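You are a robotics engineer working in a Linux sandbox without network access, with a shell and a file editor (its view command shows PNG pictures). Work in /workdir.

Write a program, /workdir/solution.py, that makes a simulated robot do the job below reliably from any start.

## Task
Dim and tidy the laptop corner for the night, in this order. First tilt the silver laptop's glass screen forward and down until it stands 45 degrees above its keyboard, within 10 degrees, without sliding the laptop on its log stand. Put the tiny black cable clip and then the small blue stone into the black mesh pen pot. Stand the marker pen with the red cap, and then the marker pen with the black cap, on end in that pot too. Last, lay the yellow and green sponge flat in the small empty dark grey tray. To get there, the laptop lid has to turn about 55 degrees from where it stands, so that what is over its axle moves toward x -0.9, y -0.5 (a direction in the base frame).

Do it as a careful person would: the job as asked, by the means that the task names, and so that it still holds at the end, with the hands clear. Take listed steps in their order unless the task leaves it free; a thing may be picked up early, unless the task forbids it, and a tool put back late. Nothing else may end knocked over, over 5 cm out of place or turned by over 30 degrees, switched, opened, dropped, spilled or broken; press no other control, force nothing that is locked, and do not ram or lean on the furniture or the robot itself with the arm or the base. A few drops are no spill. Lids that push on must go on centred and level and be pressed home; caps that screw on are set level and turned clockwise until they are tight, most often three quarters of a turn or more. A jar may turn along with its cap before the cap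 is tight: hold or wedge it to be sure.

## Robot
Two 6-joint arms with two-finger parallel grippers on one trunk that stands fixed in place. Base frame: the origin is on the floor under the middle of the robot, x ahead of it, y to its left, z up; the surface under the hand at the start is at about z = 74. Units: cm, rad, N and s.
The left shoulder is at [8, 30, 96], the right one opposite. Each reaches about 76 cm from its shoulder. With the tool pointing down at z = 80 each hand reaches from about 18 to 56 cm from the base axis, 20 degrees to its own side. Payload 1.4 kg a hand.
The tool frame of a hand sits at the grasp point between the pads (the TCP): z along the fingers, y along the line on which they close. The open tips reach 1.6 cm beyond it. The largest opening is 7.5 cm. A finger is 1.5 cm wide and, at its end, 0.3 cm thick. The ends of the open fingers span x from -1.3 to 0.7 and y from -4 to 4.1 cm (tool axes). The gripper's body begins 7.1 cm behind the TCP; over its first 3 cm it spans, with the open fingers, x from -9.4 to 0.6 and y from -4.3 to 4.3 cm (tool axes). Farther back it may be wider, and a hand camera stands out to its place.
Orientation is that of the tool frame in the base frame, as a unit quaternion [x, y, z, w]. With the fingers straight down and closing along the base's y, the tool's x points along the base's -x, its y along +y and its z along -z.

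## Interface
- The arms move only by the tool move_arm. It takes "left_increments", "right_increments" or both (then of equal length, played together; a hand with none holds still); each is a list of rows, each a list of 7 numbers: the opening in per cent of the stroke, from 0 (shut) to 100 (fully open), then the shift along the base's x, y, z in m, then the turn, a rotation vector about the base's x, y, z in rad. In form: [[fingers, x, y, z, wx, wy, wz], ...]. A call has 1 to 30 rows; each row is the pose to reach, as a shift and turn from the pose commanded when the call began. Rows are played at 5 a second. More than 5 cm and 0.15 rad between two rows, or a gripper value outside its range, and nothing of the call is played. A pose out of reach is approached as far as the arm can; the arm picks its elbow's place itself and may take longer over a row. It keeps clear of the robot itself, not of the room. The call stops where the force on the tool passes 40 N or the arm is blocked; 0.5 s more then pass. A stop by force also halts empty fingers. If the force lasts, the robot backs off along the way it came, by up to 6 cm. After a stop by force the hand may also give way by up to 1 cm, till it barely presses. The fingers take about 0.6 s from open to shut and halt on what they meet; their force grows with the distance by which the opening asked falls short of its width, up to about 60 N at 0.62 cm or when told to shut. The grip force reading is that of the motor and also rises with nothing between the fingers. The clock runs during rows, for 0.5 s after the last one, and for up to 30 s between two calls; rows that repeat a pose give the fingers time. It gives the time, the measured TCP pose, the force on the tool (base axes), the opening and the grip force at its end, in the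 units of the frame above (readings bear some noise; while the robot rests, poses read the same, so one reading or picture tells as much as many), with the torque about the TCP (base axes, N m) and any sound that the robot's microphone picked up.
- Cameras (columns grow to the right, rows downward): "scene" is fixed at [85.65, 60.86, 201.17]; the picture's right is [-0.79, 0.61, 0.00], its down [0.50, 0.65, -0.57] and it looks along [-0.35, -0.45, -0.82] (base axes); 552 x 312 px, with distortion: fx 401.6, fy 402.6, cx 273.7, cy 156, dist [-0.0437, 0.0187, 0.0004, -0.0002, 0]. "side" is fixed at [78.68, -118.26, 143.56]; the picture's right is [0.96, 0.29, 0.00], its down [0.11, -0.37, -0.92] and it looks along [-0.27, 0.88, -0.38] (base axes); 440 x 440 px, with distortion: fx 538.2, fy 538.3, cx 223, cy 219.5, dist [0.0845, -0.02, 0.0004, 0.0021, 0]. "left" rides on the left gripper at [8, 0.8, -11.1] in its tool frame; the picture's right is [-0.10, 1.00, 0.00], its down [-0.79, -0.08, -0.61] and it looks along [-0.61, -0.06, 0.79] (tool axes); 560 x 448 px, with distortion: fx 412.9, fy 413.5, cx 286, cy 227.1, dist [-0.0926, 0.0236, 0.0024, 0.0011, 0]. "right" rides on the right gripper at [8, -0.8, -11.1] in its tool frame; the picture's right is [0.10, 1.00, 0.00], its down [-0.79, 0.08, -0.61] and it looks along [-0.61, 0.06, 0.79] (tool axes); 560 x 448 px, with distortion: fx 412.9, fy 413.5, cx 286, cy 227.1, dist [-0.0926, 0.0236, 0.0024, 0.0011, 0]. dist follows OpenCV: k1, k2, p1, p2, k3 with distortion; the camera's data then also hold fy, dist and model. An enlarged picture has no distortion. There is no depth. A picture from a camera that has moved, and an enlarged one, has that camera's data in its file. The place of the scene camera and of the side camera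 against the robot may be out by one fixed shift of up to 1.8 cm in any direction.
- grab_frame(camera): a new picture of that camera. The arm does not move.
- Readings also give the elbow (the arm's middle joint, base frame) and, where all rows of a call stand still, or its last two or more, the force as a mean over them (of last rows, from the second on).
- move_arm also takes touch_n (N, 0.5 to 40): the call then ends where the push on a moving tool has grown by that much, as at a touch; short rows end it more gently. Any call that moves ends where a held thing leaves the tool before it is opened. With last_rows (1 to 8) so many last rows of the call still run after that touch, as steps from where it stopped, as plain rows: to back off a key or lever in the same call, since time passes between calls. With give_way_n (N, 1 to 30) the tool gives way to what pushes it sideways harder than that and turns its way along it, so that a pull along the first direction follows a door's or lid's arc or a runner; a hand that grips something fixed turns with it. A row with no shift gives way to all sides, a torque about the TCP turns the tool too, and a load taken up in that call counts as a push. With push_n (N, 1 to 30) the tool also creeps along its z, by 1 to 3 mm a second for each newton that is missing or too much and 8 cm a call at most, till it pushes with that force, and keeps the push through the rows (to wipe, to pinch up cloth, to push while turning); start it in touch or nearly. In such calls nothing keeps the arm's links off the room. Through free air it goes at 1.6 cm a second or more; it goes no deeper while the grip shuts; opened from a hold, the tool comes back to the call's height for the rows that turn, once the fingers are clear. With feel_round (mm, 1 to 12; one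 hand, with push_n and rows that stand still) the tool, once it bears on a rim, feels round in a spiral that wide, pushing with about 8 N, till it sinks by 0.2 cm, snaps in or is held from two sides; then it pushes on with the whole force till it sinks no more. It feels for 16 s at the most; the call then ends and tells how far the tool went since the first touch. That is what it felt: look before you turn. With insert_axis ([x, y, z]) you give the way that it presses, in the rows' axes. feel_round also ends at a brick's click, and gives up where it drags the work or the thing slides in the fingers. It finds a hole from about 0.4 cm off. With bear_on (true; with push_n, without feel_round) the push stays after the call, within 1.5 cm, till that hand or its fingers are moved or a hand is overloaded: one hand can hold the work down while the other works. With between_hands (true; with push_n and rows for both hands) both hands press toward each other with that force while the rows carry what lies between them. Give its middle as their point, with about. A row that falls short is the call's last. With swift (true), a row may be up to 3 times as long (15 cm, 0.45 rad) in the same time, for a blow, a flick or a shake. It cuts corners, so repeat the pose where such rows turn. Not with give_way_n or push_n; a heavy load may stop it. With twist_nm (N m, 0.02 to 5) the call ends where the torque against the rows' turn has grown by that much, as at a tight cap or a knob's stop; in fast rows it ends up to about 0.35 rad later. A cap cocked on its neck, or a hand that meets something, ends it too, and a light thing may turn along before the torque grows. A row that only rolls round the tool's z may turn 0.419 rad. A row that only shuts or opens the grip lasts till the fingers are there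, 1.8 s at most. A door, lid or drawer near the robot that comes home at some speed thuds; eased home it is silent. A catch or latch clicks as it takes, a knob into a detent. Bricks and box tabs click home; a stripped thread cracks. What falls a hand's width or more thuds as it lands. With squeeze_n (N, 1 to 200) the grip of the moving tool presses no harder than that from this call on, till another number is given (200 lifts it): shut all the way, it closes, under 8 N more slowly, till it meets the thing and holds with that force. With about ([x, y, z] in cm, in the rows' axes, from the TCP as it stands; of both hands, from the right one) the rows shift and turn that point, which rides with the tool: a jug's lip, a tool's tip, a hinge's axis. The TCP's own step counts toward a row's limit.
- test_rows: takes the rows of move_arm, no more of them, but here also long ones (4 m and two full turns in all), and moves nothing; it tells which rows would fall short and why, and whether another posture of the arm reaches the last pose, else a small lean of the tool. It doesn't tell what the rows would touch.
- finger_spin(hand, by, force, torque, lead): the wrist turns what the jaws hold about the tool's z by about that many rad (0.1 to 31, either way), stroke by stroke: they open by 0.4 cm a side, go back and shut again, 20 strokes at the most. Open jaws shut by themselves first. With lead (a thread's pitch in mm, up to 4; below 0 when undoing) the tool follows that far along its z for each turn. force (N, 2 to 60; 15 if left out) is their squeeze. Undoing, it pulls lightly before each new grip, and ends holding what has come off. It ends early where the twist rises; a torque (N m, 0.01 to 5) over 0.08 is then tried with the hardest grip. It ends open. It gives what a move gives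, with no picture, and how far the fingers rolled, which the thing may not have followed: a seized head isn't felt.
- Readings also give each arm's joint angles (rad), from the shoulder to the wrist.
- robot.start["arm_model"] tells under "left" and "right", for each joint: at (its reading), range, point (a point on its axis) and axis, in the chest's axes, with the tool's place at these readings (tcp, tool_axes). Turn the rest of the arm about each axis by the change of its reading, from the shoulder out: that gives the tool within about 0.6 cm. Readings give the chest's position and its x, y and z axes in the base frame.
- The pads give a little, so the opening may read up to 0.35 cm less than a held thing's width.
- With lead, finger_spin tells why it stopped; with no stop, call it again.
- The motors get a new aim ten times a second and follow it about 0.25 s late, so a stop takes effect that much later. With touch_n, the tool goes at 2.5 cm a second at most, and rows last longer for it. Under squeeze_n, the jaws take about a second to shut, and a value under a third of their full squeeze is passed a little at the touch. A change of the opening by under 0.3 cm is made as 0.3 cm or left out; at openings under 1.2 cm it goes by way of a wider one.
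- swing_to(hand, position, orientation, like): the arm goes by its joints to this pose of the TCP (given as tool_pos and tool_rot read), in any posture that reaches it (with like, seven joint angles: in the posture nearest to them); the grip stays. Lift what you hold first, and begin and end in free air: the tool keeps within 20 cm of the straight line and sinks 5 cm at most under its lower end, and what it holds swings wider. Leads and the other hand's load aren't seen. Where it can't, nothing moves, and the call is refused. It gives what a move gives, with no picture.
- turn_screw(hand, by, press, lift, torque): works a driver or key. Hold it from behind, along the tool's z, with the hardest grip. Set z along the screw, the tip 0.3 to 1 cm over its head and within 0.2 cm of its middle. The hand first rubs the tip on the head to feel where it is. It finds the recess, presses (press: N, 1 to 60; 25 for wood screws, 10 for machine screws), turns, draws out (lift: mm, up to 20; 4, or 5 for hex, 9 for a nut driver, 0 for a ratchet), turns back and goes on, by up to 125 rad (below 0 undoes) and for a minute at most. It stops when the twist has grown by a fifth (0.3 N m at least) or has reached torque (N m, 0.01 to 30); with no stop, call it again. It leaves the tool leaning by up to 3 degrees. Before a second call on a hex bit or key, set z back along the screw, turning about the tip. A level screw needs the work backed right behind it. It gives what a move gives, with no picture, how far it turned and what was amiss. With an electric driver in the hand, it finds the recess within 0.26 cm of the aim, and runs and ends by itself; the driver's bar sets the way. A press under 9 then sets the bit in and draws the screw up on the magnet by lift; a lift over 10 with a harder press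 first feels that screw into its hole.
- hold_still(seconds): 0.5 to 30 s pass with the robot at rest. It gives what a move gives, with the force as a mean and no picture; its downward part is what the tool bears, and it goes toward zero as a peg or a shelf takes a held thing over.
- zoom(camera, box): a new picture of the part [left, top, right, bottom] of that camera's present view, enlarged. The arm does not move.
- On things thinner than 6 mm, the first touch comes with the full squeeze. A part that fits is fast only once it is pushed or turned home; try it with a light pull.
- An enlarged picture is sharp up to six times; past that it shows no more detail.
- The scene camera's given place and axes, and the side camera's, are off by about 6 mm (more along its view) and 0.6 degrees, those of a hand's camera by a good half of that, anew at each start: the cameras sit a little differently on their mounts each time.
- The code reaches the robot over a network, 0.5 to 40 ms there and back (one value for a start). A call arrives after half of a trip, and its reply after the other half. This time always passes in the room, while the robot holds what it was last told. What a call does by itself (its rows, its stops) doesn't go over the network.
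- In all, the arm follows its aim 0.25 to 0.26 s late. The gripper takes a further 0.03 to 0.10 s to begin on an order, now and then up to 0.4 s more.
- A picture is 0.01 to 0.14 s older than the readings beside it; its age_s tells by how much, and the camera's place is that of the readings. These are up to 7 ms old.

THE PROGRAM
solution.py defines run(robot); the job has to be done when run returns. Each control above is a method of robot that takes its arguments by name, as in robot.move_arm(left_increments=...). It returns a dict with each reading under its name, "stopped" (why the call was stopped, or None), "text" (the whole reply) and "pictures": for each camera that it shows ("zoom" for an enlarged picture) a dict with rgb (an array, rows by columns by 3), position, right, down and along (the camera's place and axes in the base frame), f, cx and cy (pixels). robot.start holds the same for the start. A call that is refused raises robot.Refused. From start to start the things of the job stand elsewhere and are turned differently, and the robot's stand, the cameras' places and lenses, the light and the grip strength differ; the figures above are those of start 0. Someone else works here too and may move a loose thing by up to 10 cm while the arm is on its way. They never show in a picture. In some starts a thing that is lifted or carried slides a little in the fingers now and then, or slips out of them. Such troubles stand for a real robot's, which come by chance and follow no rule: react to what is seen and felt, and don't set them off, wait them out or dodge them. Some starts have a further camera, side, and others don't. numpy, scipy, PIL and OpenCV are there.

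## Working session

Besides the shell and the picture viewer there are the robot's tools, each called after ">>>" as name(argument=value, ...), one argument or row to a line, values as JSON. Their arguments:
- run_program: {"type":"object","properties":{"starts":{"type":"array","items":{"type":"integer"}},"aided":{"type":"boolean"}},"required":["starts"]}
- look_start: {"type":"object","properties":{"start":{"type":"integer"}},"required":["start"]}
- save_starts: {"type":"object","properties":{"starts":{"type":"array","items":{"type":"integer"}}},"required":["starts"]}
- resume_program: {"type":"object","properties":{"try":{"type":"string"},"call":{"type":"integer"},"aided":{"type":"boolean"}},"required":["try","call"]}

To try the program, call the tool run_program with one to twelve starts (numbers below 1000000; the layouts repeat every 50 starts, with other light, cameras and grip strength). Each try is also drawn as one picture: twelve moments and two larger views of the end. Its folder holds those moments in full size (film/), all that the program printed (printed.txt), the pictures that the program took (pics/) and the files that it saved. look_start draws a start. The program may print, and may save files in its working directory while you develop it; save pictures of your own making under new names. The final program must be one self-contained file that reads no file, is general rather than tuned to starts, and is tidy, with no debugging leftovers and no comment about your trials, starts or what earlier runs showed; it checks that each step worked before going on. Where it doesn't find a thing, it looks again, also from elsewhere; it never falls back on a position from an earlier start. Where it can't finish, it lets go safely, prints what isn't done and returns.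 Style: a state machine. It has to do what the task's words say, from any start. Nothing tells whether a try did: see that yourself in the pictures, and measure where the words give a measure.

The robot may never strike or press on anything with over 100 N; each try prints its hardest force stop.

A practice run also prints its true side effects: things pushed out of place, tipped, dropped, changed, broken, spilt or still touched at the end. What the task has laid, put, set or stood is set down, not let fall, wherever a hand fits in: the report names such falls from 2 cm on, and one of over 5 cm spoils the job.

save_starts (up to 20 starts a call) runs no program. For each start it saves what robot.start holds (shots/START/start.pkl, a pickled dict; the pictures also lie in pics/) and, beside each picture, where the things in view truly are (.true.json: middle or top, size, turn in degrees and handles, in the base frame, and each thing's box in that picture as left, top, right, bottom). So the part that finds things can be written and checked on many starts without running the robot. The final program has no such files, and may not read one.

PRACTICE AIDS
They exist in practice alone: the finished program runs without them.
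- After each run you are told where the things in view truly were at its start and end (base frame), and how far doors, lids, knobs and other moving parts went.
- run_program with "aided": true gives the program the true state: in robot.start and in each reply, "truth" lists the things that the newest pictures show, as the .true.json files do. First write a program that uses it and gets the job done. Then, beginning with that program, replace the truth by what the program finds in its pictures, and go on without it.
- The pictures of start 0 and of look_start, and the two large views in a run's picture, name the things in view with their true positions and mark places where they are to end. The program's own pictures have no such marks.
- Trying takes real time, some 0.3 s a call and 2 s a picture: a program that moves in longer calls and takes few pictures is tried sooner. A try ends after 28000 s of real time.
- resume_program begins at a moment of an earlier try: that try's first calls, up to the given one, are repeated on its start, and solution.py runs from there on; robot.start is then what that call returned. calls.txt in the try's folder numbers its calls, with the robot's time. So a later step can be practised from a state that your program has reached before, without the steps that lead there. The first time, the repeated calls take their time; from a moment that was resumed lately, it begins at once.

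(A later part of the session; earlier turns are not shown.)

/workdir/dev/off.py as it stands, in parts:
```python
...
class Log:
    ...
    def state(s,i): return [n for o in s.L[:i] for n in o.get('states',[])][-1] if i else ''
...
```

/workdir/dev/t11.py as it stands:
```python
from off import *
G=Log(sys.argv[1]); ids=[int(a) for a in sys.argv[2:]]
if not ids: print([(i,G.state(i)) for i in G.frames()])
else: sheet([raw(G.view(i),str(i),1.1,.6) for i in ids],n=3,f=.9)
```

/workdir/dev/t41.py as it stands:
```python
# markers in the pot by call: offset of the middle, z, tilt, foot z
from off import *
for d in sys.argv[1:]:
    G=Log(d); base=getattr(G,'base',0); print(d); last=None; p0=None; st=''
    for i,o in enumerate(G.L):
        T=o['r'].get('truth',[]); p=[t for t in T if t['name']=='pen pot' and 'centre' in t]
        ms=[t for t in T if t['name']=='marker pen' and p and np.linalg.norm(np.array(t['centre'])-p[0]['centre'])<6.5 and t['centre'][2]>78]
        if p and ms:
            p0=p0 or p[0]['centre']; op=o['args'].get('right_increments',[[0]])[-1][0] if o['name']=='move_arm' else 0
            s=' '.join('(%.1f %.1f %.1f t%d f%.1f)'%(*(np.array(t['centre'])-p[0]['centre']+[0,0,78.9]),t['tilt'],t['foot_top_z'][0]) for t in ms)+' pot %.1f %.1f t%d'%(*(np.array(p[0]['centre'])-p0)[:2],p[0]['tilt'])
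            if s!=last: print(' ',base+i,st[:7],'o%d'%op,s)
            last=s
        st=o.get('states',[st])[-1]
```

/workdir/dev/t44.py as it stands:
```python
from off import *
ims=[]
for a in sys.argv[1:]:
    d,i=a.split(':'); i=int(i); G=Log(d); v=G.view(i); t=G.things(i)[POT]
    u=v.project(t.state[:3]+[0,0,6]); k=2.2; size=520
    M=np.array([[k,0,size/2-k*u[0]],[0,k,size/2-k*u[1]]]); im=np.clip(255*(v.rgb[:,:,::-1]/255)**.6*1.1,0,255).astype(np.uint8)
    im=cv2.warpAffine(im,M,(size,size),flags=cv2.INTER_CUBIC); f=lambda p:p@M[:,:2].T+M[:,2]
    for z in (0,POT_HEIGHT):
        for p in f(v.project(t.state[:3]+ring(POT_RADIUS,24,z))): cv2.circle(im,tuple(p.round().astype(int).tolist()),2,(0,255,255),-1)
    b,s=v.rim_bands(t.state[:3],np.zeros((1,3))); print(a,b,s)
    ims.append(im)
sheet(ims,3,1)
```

>>> run_program(
  starts=[28,6,11,14,17,21],
  aided=true,
)

```text
start 28: the program ran to its end; ended at 614 s after 244 calls; force stops 0; side effects: none; picture: runs/032_start28/film.png
truly, at the start (base frame, cm): laptop lid middle [64.0, 32.9, 95.8], turned to 100.1 degrees (shut 0.0, open 125.0); cable clip middle [42.1, -20.5, 75.1], turned 89.0 degrees; pen pot middle [62.2, -11.3, 78.9], turned -94.0 degrees; blue stone middle [40.0, 3.0, 75.2], turned -90.0 degrees; marker pen middle [41.3, -11.3, 74.9], turned -80.0 degrees; pen pot top [62.2, -11.3, 74.4], turned -94.0 degrees; marker pen middle [46.8, -1.5, 74.9], turned 1.0 degrees; sponge middle [34.0, -7.6, 75.6]; parts tray top [50.5, -21.1, 74.3], turned 85.0 degrees; laptop function key middle [45.8, 35.1, 84.2], slid to -0.0 (shut 0.0, open 0.2); laptop alt key middle [46.9, 33.2, 84.2], slid to -0.0 (shut 0.0, open 0.2); laptop control key middle [44.7, 37.0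, 84.2], slid to -0.0 (shut 0.0, open 0.2); laptop z key middle [48.8, 34.3, 84.2], slid to -0.0 (shut 0.0, open 0.2); laptop shift key middle [47.1, 37.1, 84.2], slid to -0.0 (shut 0.0, open 0.2); laptop x key middle [49.9, 32.4, 84.2], slid to -0.0 (shut 0.0, open 0.2); laptop c key middle [51.0, 30.5, 84.2], slid to -0.0 (shut 0.0, open 0.2)
truly, at the end (base frame, cm): laptop lid middle [55.1, 27.8, 92.4], turned to 42.8 degrees (shut 0.0, open 125.0); cable clip middle [63.6, -13.1, 75.2], turned -172.0 degrees; pen pot middle [62.0, -11.0, 78.9], turned -92.0 degrees; blue stone middle [61.3, -9.4, 75.8], turned -24.0 degrees; marker pen middle [64.2, -11.0, 81.2], turned 18.0 degrees; pen pot top [62.0, -11.0, 74.4], turned -92.0 degrees; marker pen middle [62.0, -10.4, 80.6], turned 82.0 degrees; sponge middle [50.3, -21.1, 76.0]; parts tray top [50.5, -21.1, 74.3], turned 85.0 degrees; laptop function key middle [45.8, 35.1, 84.2], slid to -0.0 (shut 0.0, open 0.2); laptop shift key middle [47.1, 37.1, 84.2], slid to -0.0 (shut 0.0, open 0.2); laptop tab key middle [50.3, 40.2, 84.2], slid to -0.0 (shut 0.0, open 0.2); laptop a key middle [49.5, 37.3, 84.2], slid to -0.0 (shut 0.0, open 0.2); computer mouse middle [46.5, -48.1, 76.1], turned -92.0 degrees; laptop escape key middle [52.2, 41.3, 84.2], slid to -0.0 (shut 0.0, open 0.2); laptop q key middle [51.4, 38.3, 84.2], slid to -0.0 (shut 0.0, open 0.2)
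truly, parts that move: laptop lid turns from 0 (shut) to 125 (open) degrees: 100.1 at the start, 42.8 to 100.1 on the way, 42.8 at the end; laptop function key slides from 0 (shut) to 2 (open) mm: -0 at the start, -0 to -0 on the way, -0 at the end; laptop alt key slides from 0 (shut) to 2 (open) mm: -0 at the start, -0 to -0 on the way, -0 at the end; laptop control key slides from 0 (shut) to 2 (open) mm: -0 at the start, -0 to -0 on the way, -0 at the end; laptop z key slides from 0 (shut) to 2 (open) mm: -0 at the start, -0 to -0 on the way, -0 at the end; laptop shift key slides from 0 (shut) to 2 (open) mm: -0 at the start, -0 to -0 on the way, -0 at the end; laptop x key slides from 0 (shut) to 2 (open) mm: -0 at the start, -0 to -0 on the way, -0 at the end; laptop c key slides from 0 (shut) to 2 (open) mm: -0 at the start, -0 to -0 on the way, -0 at the end
{'OPENBLAS_NUM_THREADS': '1', 'OMP_NUM_THREADS': '1'} 2
Setback in APPROACH: the blue stone is not where it was
Setback in SEARCH: not to be found: sponge
cpu 119 calls 245 MB 463

start 6: the program ran to its end; ended at 526 s after 200 calls; force stops 0; side effects: none; picture: runs/032_start6/film.png
truly, at the start (base frame, cm): laptop lid middle [59.0, 22.9, 95.8], turned to 100.1 degrees (shut 0.0, open 125.0); cable clip middle [42.5, -15.6, 75.1], turned -179.0 degrees; pen pot middle [55.1, -15.3, 78.9], turned 17.0 degrees; blue stone middle [33.4, -8.0, 75.2], turned 12.0 degrees; marker pen middle [42.6, -31.7, 74.9], turned -98.0 degrees; pen pot top [55.1, -15.3, 74.4], turned 17.0 degrees; marker pen middle [46.0, -15.0, 74.9], turned -90.0 degrees; sponge middle [32.6, -27.4, 75.6]; parts tray top [53.8, -32.5, 74.3], turned 133.0 degrees; laptop control key middle [39.7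, 27.0, 84.2], slid to -0.0 (shut 0.0, open 0.2); laptop shift key middle [42.1, 27.1, 84.2], slid to -0.0 (shut 0.0, open 0.2); laptop caps key middle [43.5, 29.2, 84.2], slid to -0.0 (shut 0.0, open 0.2); laptop function key middle [40.8, 25.1, 84.2], slid to -0.0 (shut 0.0, open 0.2); laptop a key middle [44.6, 27.3, 84.2], slid to -0.0 (shut 0.0, open 0.2); laptop tab key middle [45.3, 30.2, 84.2], slid to -0.0 (shut 0.0, open 0.2); laptop z key middle [43.8, 24.3, 84.2], slid to -0.0 (shut 0.0, open 0.2)
truly, at the end (base frame, cm): laptop lid middle [50.5, 18.1, 92.9], turned to 46.3 degrees (shut 0.0, open 125.0); cable clip middle [54.1, -14.5, 75.5], turned 2.0 degrees; pen pot middle [56.0, -15.4, 78.9], turned 18.0 degrees; blue stone middle [56.6, -16.8, 75.8], turned 70.0 degrees; marker pen middle [57.6, -13.8, 81.2], turned 49.0 degrees; pen pot top [56.0, -15.4, 74.4], turned 18.0 degrees; marker pen middle [54.0, -16.8, 81.2], turned -154.0 degrees; sponge middle [53.7, -32.8, 76.0]; parts tray top [53.7, -32.5, 74.3], turned 132.0 degrees; laptop shift key middle [42.1, 27.1, 84.2], slid to -0.0 (shut 0.0, open 0.2); computer mouse middle [41.5, -58.1, 76.1], turned -92.0 degrees; computer mouse scroll wheel middle [44.2, -57.9, 76.7], turned to -0.0 degrees (shut 0.0, open 360.0); parts tray middle [53.7, -32.5, 74.8], turned 132.0 degrees; charging pad middle [51.2, -50.0, 74.5], turned -90.0 degrees; laptop v key middle [47.1, 18.6, 84.2], slid to -0.0 (shut 0.0, open 0.2); laptop g key middle [48.9, 19.7, 84.2], slid to -0.0 (shut 0.0, open 0.2)
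truly, parts that move: laptop lid turns from 0 (shut) to 125 (open) degrees: 100.1 at the start, 46.3 to 100.1 on the way, 46.3 at the end; laptop control key slides from 0 (shut) to 2 (open) mm: -0 at the start, -0 to -0 on the way, -0 at the end; laptop shift key slides from 0 (shut) to 2 (open) mm: -0 at the start, -0 to -0 on the way, -0 at the end; laptop caps key slides from 0 (shut) to 2 (open) mm: -0 at the start, -0 to -0 on the way, -0 at the end; laptop function key slides from 0 (shut) to 2 (open) mm: -0 at the start, -0 to -0 on the way, -0 at the end; laptop a key slides from 0 (shut) to 2 (open) mm: -0 at the start, -0 to -0 on the way, -0 at the end; laptop tab key slides from 0 (shut) to 2 (open) mm: -0 at the start, -0 to -0 on the way, -0 at the end; laptop z key slides from 0 (shut) to 2 (open) mm: -0 at the start, -0 to -0 on the way, -0 at the end
{'OPENBLAS_NUM_THREADS': '1', 'OMP_NUM_THREADS': '1'} 2
Setback in APPROACH: the cable clip is not where it was
Setback in APPROACH: the cable clip is not where it was
Setback in GRASP: stopped in row 7 (right hand): the held thing left the tool; the commanded pose is now the measured one
cpu 111 calls 201 MB 411

start 11: the program ran to its end; ended at 474 s after 183 calls; force stops 0; side effects: none; picture: runs/032_start11/film.png
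truly, at the start (base frame, cm): laptop lid middle [59.0, 32.9, 95.8], turned to 100.1 degrees (shut 0.0, open 125.0); cable clip middle [28.4, -22.9, 75.1], turned 175.0 degrees; pen pot middle [57.0, -2.0, 78.9], turned -90.0 degrees; blue stone middle [40.3, -3.0, 75.2], turned 85.0 degrees; marker pen middle [39.2, -29.9, 74.9], turned -81.0 degrees; pen pot top [57.0, -2.0, 74.4], turned -90.0 degrees; marker pen middle [46.7, -4.7, 74.9], turned -78.0 degrees; sponge middle [34.0, -13.8, 75.6]; parts tray top [51.8, -19.8, 74.3], turned -93.0 degrees; laptop caps key middle [43.5, 39.2, 84.2], slid to -0.0 (shut 0.0, open 0.2); laptop control key middle [39.7, 37.0, 84.2], slid to -0.0 (shut 0.0, open 0.2); laptop tab key middle [45.3, 40.2, 84.2], slid to -0.0 (shut 0.0, open 0.2); laptop shift key middle [42.1, 37.1, 84.2], slid to -0.0 (shut 0.0, open 0.2); laptop a key middle [44.6, 37.3, 84.2], slid to -0.0 (shut 0.0, open 0.2); laptop function key middle [40.8, 35.1, 84.2], slid to -0.0 (shut 0.0, open 0.2); charging pad middle [51.2, -40.0, 74.5], turned -90.0 degrees
truly, at the end (base frame, cm): laptop lid middle [50.5, 28.0, 92.8], turned to 46.1 degrees (shut 0.0, open 125.0); cable clip middle [55.3, -1.5, 75.2], turned -49.0 degrees; pen pot middle [57.1, -3.1, 78.9], turned -88.0 degrees; blue stone middle [58.0, -2.5, 75.6], turned -172.0 degrees; marker pen middle [58.6, -4.6, 81.2], turned 179.0 degrees; pen pot top [57.1, -3.1, 74.4], turned -88.0 degrees; marker pen middle [55.5, -4.5, 81.1], turned -7.0 degrees; sponge middle [51.6, -20.2, 76.0]; parts tray top [51.8, -19.8, 74.3], turned -93.0 degrees; laptop shift key middle [42.1, 37.1, 84.2], slid to -0.0 (shut 0.0, open 0.2); computer mouse middle [41.5, -48.1, 76.1], turned -92.0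 degrees; computer mouse scroll wheel middle [44.2, -47.9, 76.7], turned to -0.0 degrees (shut 0.0, open 360.0); laptop space key middle [45.7, 26.6, 84.2], slid to -0.0 (shut 0.0, open 0.2); charging pad middle [51.2, -40.0, 74.5], turned -90.0 degrees; laptop middle [47.9, 24.5, 83.5], turned -60.0 degrees; laptop n key middle [49.3, 24.8, 84.2], slid to -0.0 (shut 0.0, open 0.2)
truly, parts that move: laptop lid turns from 0 (shut) to 125 (open) degrees: 100.1 at the start, 46.1 to 100.1 on the way, 46.1 at the end; laptop caps key slides from 0 (shut) to 2 (open) mm: -0 at the start, -0 to -0 on the way, -0 at the end; laptop control key slides from 0 (shut) to 2 (open) mm: -0 at the start, -0 to -0 on the way, -0 at the end; laptop tab key slides from 0 (shut) to 2 (open) mm: -0 at the start, -0 to -0 on the way, -0 at the end; laptop shift key slides from 0 (shut) to 2 (open) mm: -0 at the start, -0 to -0 on the way, -0 at the end; laptop a key slides from 0 (shut) to 2 (open) mm: -0 at the start, -0 to -0 on the way, -0 at the end; laptop function key slides from 0 (shut) to 2 (open) mm: -0 at the start, -0 to -0 on the way, -0 at the end; computer mouse scroll wheel turns from 0 (shut) to 360 (open) degrees: -0 at the start, -0 to -0 on the way, -0 at the end
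{'OPENBLAS_NUM_THREADS': '1', 'OMP_NUM_THREADS': '1'} 2
Setback in GRASP: the fingers missed the cable clip
cpu 90 calls 184 MB 381

start 14: the program ran to its end; ended at 771 s after 267 calls; force stops 0; side effects: none; picture: runs/032_start14/film.png
truly, at the start (base frame, cm): laptop lid middle [64.0, 27.9, 95.8], turned to 100.1 degrees (shut 0.0, open 125.0); cable clip middle [34.1, -24.1, 75.1], turned -13.0 degrees; pen pot middle [59.2, -13.8, 78.9], turned 71.0 degrees; blue stone middle [40.0, -2.0, 75.2], turned -90.0 degrees; marker pen middle [41.8, -32.7, 74.9], turned -132.0 degrees; pen pot top [59.2, -13.8, 74.4], turned 71.0 degrees; marker pen middle [51.0, -10.0, 74.9], turned -90.0 degrees; sponge middle [42.6, -10.4, 75.6]; parts tray top [58.8, -30.7, 74.3], turned 162.0 degrees; laptop control key middle [44.7, 32.0, 84.2], slid to -0.0 (shut 0.0, open 0.2); laptop function key middle [45.8, 30.1, 84.2], slid to -0.0 (shut 0.0, open 0.2); laptop alt key middle [46.9, 28.2, 84.2], slid to -0.0 (shut 0.0, open 0.2); laptop shift key middle [47.1, 32.1, 84.2], slid to -0.0 (shut 0.0, open 0.2); laptop z key middle [48.8, 29.3, 84.2], slid to -0.0 (shut 0.0, open 0.2); laptop caps key middle [48.5, 34.2, 84.2], slid to -0.0 (shut 0.0, open 0.2); laptop a key middle [49.6, 32.3, 84.2], slid to -0.0 (shut 0.0, open 0.2)
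truly, at the end (base frame, cm): laptop lid middle [55.2, 22.9, 92.5], turned to 43.6 degrees (shut 0.0, open 125.0); cable clip middle [61.6, -12.9, 75.2], turned -15.0 degrees; pen pot middle [63.8, -13.5, 78.9], turned 57.0 degrees; blue stone middle [66.0, -13.1, 75.6], turned 93.0 degrees; marker pen middle [62.9, -15.2, 81.1], turned -1.0 degrees; pen pot top [63.8, -13.5, 74.4], turned 57.0 degrees; marker pen middle [34.8, -27.8, 74.9], turned 0.0 degrees; sponge middle [42.6, -10.4, 75.6]; parts tray top [58.8, -30.7, 74.3], turned 162.0 degrees; laptop control key middle [44.7, 32.0, 84.2], slid to -0.0 (shut 0.0, open 0.2); laptop shift key middle [47.1, 32.1, 84.2], slid to -0.0 (shut 0.0, open 0.2); laptop caps key middle [48.5, 34.2, 84.2], slid to -0.0 (shut 0.0, open 0.2); computer mouse middle [46.5, -53.1, 76.1], turned -92.0 degrees; laptop z key middle [48.8, 29.3, 84.2], slid to -0.0 (shut 0.0, open 0.2); computer mouse scroll wheel middle [49.2, -52.9, 76.7], turned to -0.0 degrees (shut 0.0, open 360.0); laptop s key middle [50.6, 30.4, 84.2], slid to -0.0 (shut 0.0, open 0.2)
truly, parts that move: laptop lid turns from 0 (shut) to 125 (open) degrees: 100.1 at the start, 43.6 to 100.1 on the way, 43.6 at the end; laptop control key slides from 0 (shut) to 2 (open) mm: -0 at the start, -0 to -0 on the way, -0 at the end; laptop function key slides from 0 (shut) to 2 (open) mm: -0 at the start, -0 to -0 on the way, -0 at the end; laptop alt key slides from 0 (shut) to 2 (open) mm: -0 at the start, -0 to -0 on the way, -0 at the end; laptop shift key slides from 0 (shut) to 2 (open) mm: -0 at the start, -0 to -0 on the way, -0 at the end; laptop z key slides from 0 (shut) to 2 (open) mm: -0 at the start, -0 to -0 on the way, -0 at the end; laptop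 caps key slides from 0 (shut) to 2 (open) mm: -0 at the start, -0 to -0 on the way, -0 at the end; laptop a key slides from 0 (shut) to 2 (open) mm: -0 at the start, -0 to -0 on the way, -0 at the end
{'OPENBLAS_NUM_THREADS': '1', 'OMP_NUM_THREADS': '1'} 2
Setback in APPROACH: the cable clip is not where it was
Setback in STAND: the marker with the black cap did not get into the pot
Setback in STAND: stopped in row 6 (right hand): the arm was blocked; the commanded pose is now the measured one
Setback in OFFER: the left hand has no view of the pot
Setback in OFFER: the left hand has no view of the pot
Setback in OFFER: the left hand has no view of the pot
Setback in OFFER: the left hand has no view of the pot
Setback in OFFER: the left hand has no view of the pot
Setback in OFFER: the left hand has no view of the pot
Setback in OFFER: the left hand has no view of the pot
[259 t740] finish [259 t740] set_down Not done: stand the marker with the black cap in the pot.
Not done: lay the sponge in the tray.
cpu 172 calls 268 MB 367

start 17: the program ran to its end; ended at 452 s after 176 calls; force stops 0; side effects: none; picture: runs/032_start17/film.png
truly, at the start (base frame, cm): laptop lid middle [64.0, 32.9, 95.8], turned to 100.1 degrees (shut 0.0, open 125.0); cable clip middle [45.7, -6.9, 75.1], turned 116.0 degrees; pen pot middle [62.0, -2.0, 78.9], turned -90.0 degrees; blue stone middle [44.7, 1.0, 75.2], turned -91.0 degrees; marker pen middle [48.0, -28.9, 74.9], turned -168.0 degrees; pen pot top [62.0, -2.0, 74.4], turned -90.0 degrees; marker pen middle [51.0, -5.0, 74.9], turned -90.0 degrees; sponge middle [35.5, -10.3, 75.6]; parts tray top [59.4, -16.4, 74.3], turned -108.0 degrees; laptop function key middle [45.8, 35.1, 84.2],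 slid to -0.0 (shut 0.0, open 0.2); laptop alt key middle [46.9, 33.2, 84.2], slid to -0.0 (shut 0.0, open 0.2); laptop z key middle [48.8, 34.3, 84.2], slid to -0.0 (shut 0.0, open 0.2); laptop shift key middle [47.1, 37.1, 84.2], slid to -0.0 (shut 0.0, open 0.2); laptop x key middle [49.9, 32.4, 84.2], slid to -0.0 (shut 0.0, open 0.2); laptop c key middle [51.0, 30.5, 84.2], slid to -0.0 (shut 0.0, open 0.2); laptop space key middle [50.7, 26.6, 84.2], slid to -0.0 (shut 0.0, open 0.2)
truly, at the end (base frame, cm): laptop lid middle [55.3, 27.9, 92.7], turned to 44.7 degrees (shut 0.0, open 125.0); cable clip middle [62.5, -1.0, 75.2], turned 31.0 degrees; pen pot middle [62.1, -2.2, 78.9], turned -90.0 degrees; blue stone middle [62.6, -0.6, 77.2], turned -77.0 degrees; marker pen middle [64.0, -2.8, 81.1], turned -164.0 degrees; pen pot top [62.1, -2.2, 74.4], turned -90.0 degrees; marker pen middle [60.8, -2.5, 81.1], turned 27.0 degrees; sponge middle [59.3, -16.5, 76.0]; parts tray top [59.4, -16.4, 74.3], turned -108.0 degrees; laptop shift key middle [47.1, 37.1, 84.2], slid to -0.0 (shut 0.0, open 0.2); computer mouse middle [46.5, -48.1, 76.1], turned -92.0 degrees; computer mouse scroll wheel middle [49.2, -47.9, 76.7], turned to -0.0 degrees (shut 0.0, open 360.0); charging pad middle [56.2, -40.0, 74.5], turned -90.0 degrees; laptop space key middle [50.7, 26.6, 84.2], slid to -0.0 (shut 0.0, open 0.2); laptop middle [52.9, 24.5, 83.5], turned -60.0 degrees; log laptop stand middle [52.1, 24.9, 78.4], turned -60.0 degrees
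truly, parts that move: laptop lid turns from 0 (shut) to 125 (open) degrees: 100.1 at the start, 44.7 to 100.1 on the way, 44.7 at the end; laptop function key slides from 0 (shut) to 2 (open) mm: -0 at the start, -0 to -0 on the way, -0 at the end; laptop alt key slides from 0 (shut) to 2 (open) mm: -0 at the start, -0 to -0 on the way, -0 at the end; laptop z key slides from 0 (shut) to 2 (open) mm: -0 at the start, -0 to -0 on the way, -0 at the end; laptop shift key slides from 0 (shut) to 2 (open) mm: -0 at the start, -0 to -0 on the way, -0 at the end; laptop x key slides from 0 (shut) to 2 (open) mm: -0 at the start, -0 to -0 on the way, -0 at the end; laptop c key slides from 0 (shut) to 2 (open) mm: -0 at the start, -0 to -0 on the way, -0 at the end; laptop space key slides from 0 (shut) to 2 (open) mm: -0 at the start, -0 to -0 on the way, -0 at the end
{'OPENBLAS_NUM_THREADS': '1', 'OMP_NUM_THREADS': '1'} 2
cpu 88 calls 177 MB 375

start 21: the program ran to its end; ended at 539 s after 210 calls; force stops 0; side effects: none; picture: runs/032_start21/film.png
truly, at the start (base frame, cm): laptop lid middle [54.0, 27.9, 95.8], turned to 100.1 degrees (shut 0.0, open 125.0); cable clip middle [23.8, -31.8, 75.1], turned -180.0 degrees; pen pot middle [51.6, -9.4, 78.9], turned -4.0 degrees; blue stone middle [26.0, -6.3, 75.2], turned -119.0 degrees; marker pen middle [34.6, -24.3, 74.9], turned -88.0 degrees; pen pot top [51.6, -9.4, 74.4], turned -4.0 degrees; marker pen middle [37.4, -8.1, 74.9], turned 79.0 degrees; sponge middle [25.9, -17.4, 75.6]; parts tray top [46.0, -26.8, 74.3], turned -80.0 degrees; laptop control key middle [34.7, 32.0, 84.2], slid to -0.0 (shut 0.0, open 0.2); laptop function key middle [35.8, 30.1, 84.2], slid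 to -0.0 (shut 0.0, open 0.2); laptop alt key middle [36.9, 28.2, 84.2], slid to -0.0 (shut 0.0, open 0.2); laptop shift key middle [37.1, 32.1, 84.2], slid to -0.0 (shut 0.0, open 0.2); laptop z key middle [38.8, 29.3, 84.2], slid to -0.0 (shut 0.0, open 0.2); laptop caps key middle [38.5, 34.2, 84.2], slid to -0.0 (shut 0.0, open 0.2); laptop a key middle [39.6, 32.3, 84.2], slid to -0.0 (shut 0.0, open 0.2)
truly, at the end (base frame, cm): laptop lid middle [45.8, 23.2, 93.1], turned to 48.2 degrees (shut 0.0, open 125.0); cable clip middle [52.1, -10.9, 75.5], turned -138.0 degrees; pen pot middle [52.5, -9.0, 78.9], turned -6.0 degrees; blue stone middle [53.6, -7.2, 75.6], turned 177.0 degrees; marker pen middle [53.9, -11.0, 81.1], turned -84.0 degrees; pen pot top [52.5, -9.0, 74.4], turned -6.0 degrees; marker pen middle [50.3, -9.9, 81.2], turned 33.0 degrees; sponge middle [45.9, -26.9, 76.0]; parts tray top [46.0, -26.8, 74.3], turned -80.0 degrees; computer mouse middle [36.5, -53.1, 76.1], turned -92.0 degrees; computer mouse scroll wheel middle [39.2, -52.9, 76.7], turned to -0.0 degrees (shut 0.0, open 360.0); charging pad middle [46.2, -45.0, 74.5], turned -90.0 degrees; parts tray middle [46.0, -26.8, 74.8], turned -80.0 degrees; laptop middle [42.9, 19.5, 83.5], turned -60.0 degrees; log laptop stand middle [42.1, 19.9, 78.4], turned -60.0 degrees; midi keyboard tenor g key middle [63.0, -37.8, 79.4], turned to -0.0 degrees (shut 0.0, open 3.0)
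truly, parts that move: laptop lid turns from 0 (shut) to 125 (open) degrees: 100.1 at the start, 48.2 to 100.1 on the way, 48.2 at the end; laptop control key slides from 0 (shut) to 2 (open) mm: -0 at the start, -0 to -0 on the way, -0 at the end; laptop function key slides from 0 (shut) to 2 (open) mm: -0 at the start, -0 to -0 on the way, -0 at the end; laptop alt key slides from 0 (shut) to 2 (open) mm: -0 at the start, -0 to -0 on the way, -0 at the end; laptop shift key slides from 0 (shut) to 2 (open) mm: -0 at the start, -0 to -0 on the way, -0 at the end; laptop z key slides from 0 (shut) to 2 (open) mm: -0 at the start, -0 to -0 on the way, -0 at the end; laptop caps key slides from 0 (shut) to 2 (open) mm: -0 at the start, -0 to -0 on the way, -0 at the end; laptop a key slides from 0 (shut) to 2 (open) mm: -0 at the start, -0 to -0 on the way, -0 at the end
{'OPENBLAS_NUM_THREADS': '1', 'OMP_NUM_THREADS': '1'} 2
cpu 93 calls 211 MB 377
```

```bash
cd /workdir/dev; python3 ev.py $(cd ../runs; ls -d 032_*) | cut -c1-220
```

```text
032_11 lid 46.1 pot moved 1.1 | clip [-1.7 -1.7] z75.2 | stone [-0.6 0.9] z75.6 | pen [1.6 1.4] z81.2 lean 10 foot 74.3 | pen [1.3 -1.6] z81.1 lean 0 foot 74.4 | sponge [-0.2 -0.4 1.2] 77.6
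032_14 lid 43.6 pot moved 4.6 | clip [-0.7 2.2] z75.2 | stone [1.5 -1.6] z75.6 | pen [-1.9 -0.2] z81.1 lean 0 foot 74.4 | pen [-27.8 16.5] z74.9 lean 86 foot 73.7 | sponge [-16.2 20.3  0.8] 77.2
032_17 lid 44.7 pot moved 0.2 | clip [-1.2 0.4] z75.2 | stone [-1.6 0.5] z77.2 | pen [0.6 1.9] z81.1 lean 12 foot 74.3 | pen [0.3 -1.3] z81.1 lean 0 foot 74.4 | sponge [-0.1 -0.1 1.2] 77.6
032_21 lid 48.2 pot moved 1.0 | clip [-0.2 -1.9] z75.5 | stone [0.9 1.9] z75.6 | pen [1.6 -1.8] z81.1 lean 0 foot 74.3 | pen [-2.1 -1.1] z81.2 lean 10 foot 74.3 | sponge [-0.1 -0.1 1.2] 77.6
032_28 lid 42.8 pot moved 0.4 | clip [2. 1.7] z75.2 | stone [-1.6 -0.8] z75.8 | pen [-0.1 2.2] z81.2 lean 10 foot 74.4 | pen [-0.6 -0. ] z80.6 lean 31 foot 74.2 | sponge [-0.2 0.  1.2] 77.6
032_6 lid 46.3 pot moved 0.9 | clip [-1.5 1.4] z75.5 | stone [0.1 -1.5] z75.8 | pen [2. 1.] z81.2 lean 7 foot 74.3 | pen [-2.3 -0.7] z81.2 lean 6 foot 74.3 | sponge [0. -0.3 1.2] 77.6
```

```bash
cd /workdir/dev; sed -n '/blue stone into/,$p' ../runs/032_start14/trace.txt | cut -c1-200 | head -40; python3 t41.py 032_start14 | sed 's/stand //' | cut -c1-100; python3 t11.py 032_start14
```

```text
Done: put the blue stone into the pot.
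[90 t236] approach [94 t249] grasp [99 t261] aim [101 t265] offer align 0.88 [ 0.   -1.28  0.  ]
pot 0.88 [ 0.11 -0.32  0.  ] held 0.93 [-0.38  0.01  0.19  0.01  0.01]
[105 t270] stand short 0.29 spot [-1.4  -2.42  0.4 ] lean [-0.24 -0.41  9.4 ] score 6.1
ends [-0.82 -1.43  0.61 -1.21 -2.08 14.03]
[119 t306] check_pot standing marker with the red cap 0.67 [[-0.48 -2.    0.8 ]
 [ 0.19 -1.86 13.42]]
Done: stand the marker with the red cap in the pot.
[123 t326] approach [127 t343] grasp [132 t355] aim [135 t366] offer align 0.88 [-0.05 -0.54  0.  ]
pot 0.87 [ 0.   -0.32  0.  ] held 0.86 [ 0.03 -0.11  0.12  0.    0.  ]
[138 t372] stand short 2.52 spot [-1.4   2.42  0.4 ] lean [-0.56  0.97  9.4 ] score 3.5
[148 t402] offer pot 0.87 [0.75 0.16 0.  ] held 0.91 [ 0.08 -0.16  0.06  0.01  0.01]
[150 t405] stand short 2.54 spot [0.  2.8 0.4] lean [0.   1.12 9.4 ] score 1.4
[160 t427] offer pot 0.85 [0.43 0.26 0.  ] held 0.83 [ 0.44 -0.04  0.08  0.    0.  ]
[162 t433] stand short 2.93 spot [1.4  2.42 0.4 ] lean [0.24 0.41 9.4 ] score 1.1
[171 t452] offer pot 0.76 [0.91 0.42 0.  ] held 0.68 [ 0.01 -0.07  0.23  0.01  0.05]
[173 t457] offer pot 0.77 [0. 0. 0.] held 0.71 [-0.03 -0.03  0.23  0.01  0.02]
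[175 t463] stand short 1.93 spot [-1.98  1.98  0.4 ] lean [-0.34  0.34  9.4 ] score -0.3
[186 t489] offer pot 0.83 [ 0.05 -0.05  0.  ] held 0.97 [ 0.09  0.12  0.08  0.01 -0.06]
[188 t495] stand short 17.23 spot [2.42 1.4  0.4 ] lean [0.97 0.56 9.4 ] score -1.0
Setback in STAND: the marker with the black cap did not get into the pot
[192 t502] recover [194 t509] aim [196 t517] offer align 0.85 [ 1.81 -1.6  -1.2 ]
pot 0.83 [-0.11 -0.32  0.  ] held 0.83 [-0.45 -0.05 -0.49  0.01 -0.03]
[200 t527] stand short 2.61 spot [2.7  0.72 0.4 ] lean [0.46 0.12 9.4 ] score -1.4
[210 t562] offer pot 0.89 [1.02 0.05 0.  ] held 0.84 [ 0.18  0.03  0.37 -0.05 -0.17]
[212 t568] offer pot 0.9 [0. 0. 0.] held 0.88 [ 0.12  0.27 -0.51 -0.    0.14]
[214 t575] stand short 2.72 spot [-0.72  2.7   0.4 ] lean [-0.29  1.08  9.4 ] score -0.8
Setback in STAND: stopped in row 6 (right hand): the arm was blocked; the commanded pose is now the measured one
[228 t606] recover [232 t618] aim [234 t627] offer Setback in OFFER: the left hand has no view of the pot
[235 t636] recover [236 t638] aim [238 t646] offer Setback in OFFER: the left hand has no view of the pot
[239 t653] recover [240 t655] aim [242 t662] offer Setback in OFFER: the left hand has no view of the pot
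[243 t670] recover [244 t672] aim [246 t679] offer Setback in OFFER: the left hand has no view of the pot
[247 t687] recover [248 t689] aim [250 t697] offer Setback in OFFER: the left hand has no view of the pot
[251 t705] recover [252 t707] aim [254 t714] offer Setback in OFFER: the left hand has no view of the pot
[255 t722] recover [256 t724] aim [258 t732] offer Setback in OFFER: the left hand has no view of the pot
[259 t740] finish [259 t740] set_down Not done: stand the marker with the black cap in the pot.
Not done: lay the sponge in the tray.
032_start14
  110 o0 (-0.5 -1.6 84.3 t84 f77.4) pot 0.0 0.0 t0
  111 o0 (-0.5 -1.5 82.0 t83 f75.2) pot -0.1 -0.3 t0
  112 o0 (-0.4 -1.5 81.2 t84 f74.3) pot -0.1 -0.3 t0
  113 o0 (-0.8 -2.2 81.2 t92 f74.4) pot -0.1 -0.3 t0
  114 o0 (-0.8 -2.1 81.3 t93 f74.5) pot -0.1 -0.3 t0
  115 o0 (-0.8 -2.0 81.2 t93 f74.4) pot 0.0 -0.3 t0
  116 o80 (-0.8 -1.8 81.2 t92 f74.4) pot 0.0 -0.3 t0
  117 o80 (-0.6 -1.7 81.1 t90 f74.4) pot 0.0 -0.3 t0
  144 o0 (-0.6 -1.7 81.1 t90 f74.4) (-0.4 1.8 84.3 t82 f77.4) pot 0.0 -0.3 t0
  145 o0 (-0.7 -1.7 81.1 t90 f74.4) (-0.4 1.8 83.6 t83 f76.7) pot 0.6 0.0 t0
  146 o0 (-0.7 -1.7 81.1 t90 f74.4) (-0.4 1.9 83.6 t83 f76.7) pot 0.6 0.0 t0
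  147 o0 (-0.7 -1.7 81.1 t90 f74.4) (-0.3 1.8 83.6 t83 f76.8) pot 0.6 0.0 t0
  148 o0 (-0.7 -1.7 81.1 t90 f74.4) pot 0.6 0.0 t0
  156 o0 (-0.7 -1.7 81.1 t90 f74.4) (0.1 1.6 84.2 t88 f77.4) pot 0.6 0.0 t0
  157 o0 (-0.7 -1.7 81.1 t90 f74.4) (0.4 1.8 83.6 t90 f76.7) pot 0.9 0.2 t0
  160 o0 (-0.7 -1.7 81.1 t90 f74.4) pot 0.9 0.2 t0
  168 o0 (-0.7 -1.7 81.1 t90 f74.4) (0.8 1.7 83.8 t95 f76.9) pot 0.9 0.2 t0
  169 o0 (-0.7 -1.7 81.1 t90 f74.4) (0.6 1.6 83.5 t97 f76.6) pot 1.8 0.7 t0
  171 o0 (-0.7 -1.7 81.1 t90 f74.4) pot 1.8 0.7 t0
  182 o0 (-0.7 -1.7 81.1 t90 f74.4) (-0.2 1.5 83.9 t75 f77.1) pot 1.8 0.7 t0
  183 o0 (-0.7 -1.7 81.1 t90 f74.4) (0.0 1.5 82.5 t75 f75.7) pot 1.8 0.7 t0
  184 o0 (-0.7 -1.7 81.1 t90 f74.4) (0.8 1.8 82.4 t76 f75.6) pot 1.8 0.7 t0
  185 o0 (-0.7 -1.7 81.1 t90 f74.4) (0.9 1.8 82.4 t76 f75.6) pot 1.8 0.7 t0
  186 o0 (-0.7 -1.7 81.1 t90 f74.4) pot 1.8 0.7 t0
  206 o0 (-0.7 -1.8 81.1 t90 f74.4) (2.2 0.5 84.3 t92 f77.4) pot 1.9 0.8 t0
  207 o0 (-0.7 -1.8 81.1 t90 f74.4) (1.9 0.6 83.6 t94 f76.7) pot 2.6 1.0 t0
  210 o0 (-0.7 -1.8 81.1 t90 f74.4) pot 2.6 1.0 t0
  220 o0 (-0.7 -1.8 81.1 t90 f74.4) (-0.5 1.3 84.0 t93 f77.2) pot 2.6 1.0 t0
  221 o0 (-0.7 -1.8 81.1 t90 f74.4) (-0.2 1.5 83.5 t95 f76.6) pot 2.9 1.1 t0
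  222 o0 (-0.7 -1.7 81.1 t90 f74.4) (-0.3 1.5 83.5 t96 f76.6) pot 3.0 1.1 t0
  223 o0 (-0.7 -1.7 81.1 t90 f74.4) (-0.2 1.6 83.5 t96 f76.6) pot 3.0 1.1 t0
  224 o0 (-0.8 -1.8 81.1 t90 f74.4) (-0.2 2.6 83.4 t96 f76.5) pot 3.6 0.7 t0
  225 o0 (-0.8 -1.7 81.1 t90 f74.4) (-0.2 2.6 83.4 t96 f76.5) pot 3.7 0.5 t0
  226 o0 (-0.9 -1.6 81.1 t90 f74.4) (-0.2 2.6 83.4 t96 f76.5) pot 4.0 0.2 t0
  227 o0 (-0.9 -1.6 81.1 t90 f74.4) (-0.1 2.6 83.4 t96 f76.5) pot 4.0 0.2 t0
  228 o0 (-0.9 -1.7 81.2 t90 f74.4) (0.1 2.4 83.9 t98 f77.0) pot 4.2 0.5 t0
  229 recover o0 (-0.9 -1.7 81.1 t90 f74.4) pot 4.2 0.5 t0
[(3, 'survey'), (5, 'survey'), (7, 'survey'), (9, 'survey'), (11, 'survey'), (13, 'survey'), (15, 'survey'), (17, 'survey'), (20, 'find_lid'), (22, 'find_lid'), (24, 'find_lid'), (26, 'find_lid'), (35, 'check_lid'), (37, 'approach'), (39, 'approach'), (41, 'search'), (43, 'search'), (45, 'approach'), (47, 'approach'), (54, 'aim'), (56, 'put_in'), (64, 'check_pot'), (66, 'check_pot'), (69, 'approach'), (71, 'approach'), (78, 'aim'), (80, 'put_in'), (88, 'check_pot'), (90, 'check_pot'), (92, 'approach'), (94, 'approach'), (101, 'aim'), (105, 'offer'), (121, 'check_pot'), (123, 'check_pot'), (125, 'approach'), (127, 'approach'), (135, 'aim'), (138, 'offer'), (150, 'offer'), (162, 'offer'), (173, 'offer'), (175, 'offer'), (188, 'offer'), (196, 'aim'), (200, 'offer'), (212, 'offer'), (214, 'offer'), (234, 'aim'), (238, 'aim'), (242, 'aim'), (246, 'aim'), (250, 'aim'), (254, 'aim'), (258, 'aim')]
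```

```bash
cd /workdir/dev; grep -h lying ../runs/032_start14/trace.txt | sed 's/.*lying/lying/'; cat > t49.py <<'E'
# floor contents: true places from the pot's middle (base axes) by call
from off import *
for d in sys.argv[1:]:
    G=Log(d); last=None
    for i,o in enumerate(G.L):
        T=o['r'].get('truth',[]); p=[t for t in T if t['name']=='pen pot' and 'centre' in t]
        if not p: continue
        s=[(t['name'][-5:],(np.array(t['centre'])-p[0]['centre']+[0,0,78.9]).round(1).tolist(),t.get('yaw')) for t in T if t['name'] in('cable clip','blue stone') and np.linalg.norm(np.array(t['centre'])-p[0]['centre'])<5 and t['centre'][2]<78.5]
        k=np.array([x[1] for x in s])
        if s and (last is None or k.shape!=last.shape or np.abs(k-last).max()>.35): print(i,G.state(i),s); last=k
E
python3 t49.py 032_start14; python3 t44.py 032_start14:88 032_start14:90 032_start14:121 032_start14:123 032_start14:138 032_start14:150; cat t42.py
```

```text
lying {'cable clip': array([-2.4,  0.2])}
lying {'blue stone': array([0.4, 0.4]), 'cable clip': array([-2.4,  0.4])}
60 put_in [(' clip', [-2.3, 0.2, 75.2], -1.0)]
84 put_in [(' clip', [-2.1, 0.5, 75.2], -3.0), ('stone', [0.5, 0.8, 75.6], 123.0)]
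157 stand [(' clip', [-2.1, 0.5, 75.2], -7.0), ('stone', [1.0, 0.9, 75.6], 116.0)]
184 stand [(' clip', [-1.6, 0.7, 75.4], -10.0), ('stone', [1.6, 0.9, 75.6], 107.0)]
186 stand [(' clip', [-2.3, 0.3, 75.2], -6.0), ('stone', [1.7, 0.8, 75.6], 107.0)]
224 stand [(' clip', [-2.3, 0.4, 75.2], -11.0), ('stone', [2.1, 0.6, 75.6], 99.0)]
032_start14:88 [3.91] [24]
032_start14:90 [4.75] [24]
032_start14:121 [6.42] [24]
032_start14:123 [9.98] [24]
032_start14:138 [10.07] [24]
032_start14:150 [7.75] [24]
# floor estimates after the stone vs truth, with crops
from off import *
import re
ims=[]
for d in sys.argv[1:]:
    G=Log(d); F=[i for i in G.frames() if G.state(i)=='check_pot' and 'blue stone' not in G.L[i]['ctx']['things'] and 'marker with the red cap' in G.L[i]['ctx']['things']][-2:]
    V=[G.view(i) for i in F]; pot=G.things(F[0])[POT]; fit(pot,V,NEARBY); est=search_pot_floor(V,pot,True)
    T={}
    for i in F:
        for t in G.truth(i):
            if 'centre' in t: T[t['name']]=t
    if 'cable clip' not in T or 'blue stone' not in T: print(d,'no truth'); continue
    s=d
    for K in(STONE,CLIP):
        t=T[K.name]; tr=(np.array(t['centre'])-T['pen pot']['centre'])[:2]; s+=f" {K.name[-5:]} true {tr} t{t['tilt']} err {np.linalg.norm(est[K]-tr) if K in est else -1:.1f}"
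    print(s)
    for v in V:
        g=np.dstack([*np.meshgrid(np.linspace(4.5,-4.5,180),np.linspace(4.5,-4.5,180))][::-1]+[np.full((180,180),1.2)])+pot.state[:3]
        im=np.clip(255*(sample(v.rgb,v.project(g))[:,:,::-1]/255)**.7*1.5,0,255).astype(np.uint8)
        for K in(STONE,CLIP):
            tr=(np.array(T[K.name]['centre'])-T['pen pot']['centre'])[:2]; cv2.circle(im,tuple((90-20*tr[::-1]).astype(int).tolist()),2,(0,255,0),-1)
            if K in est: cv2.circle(im,tuple((90-20*est[K][::-1]).astype(int).tolist()),2,(0,0,255),-1)
        ims.append(im)
sheet(ims,6,1)
```

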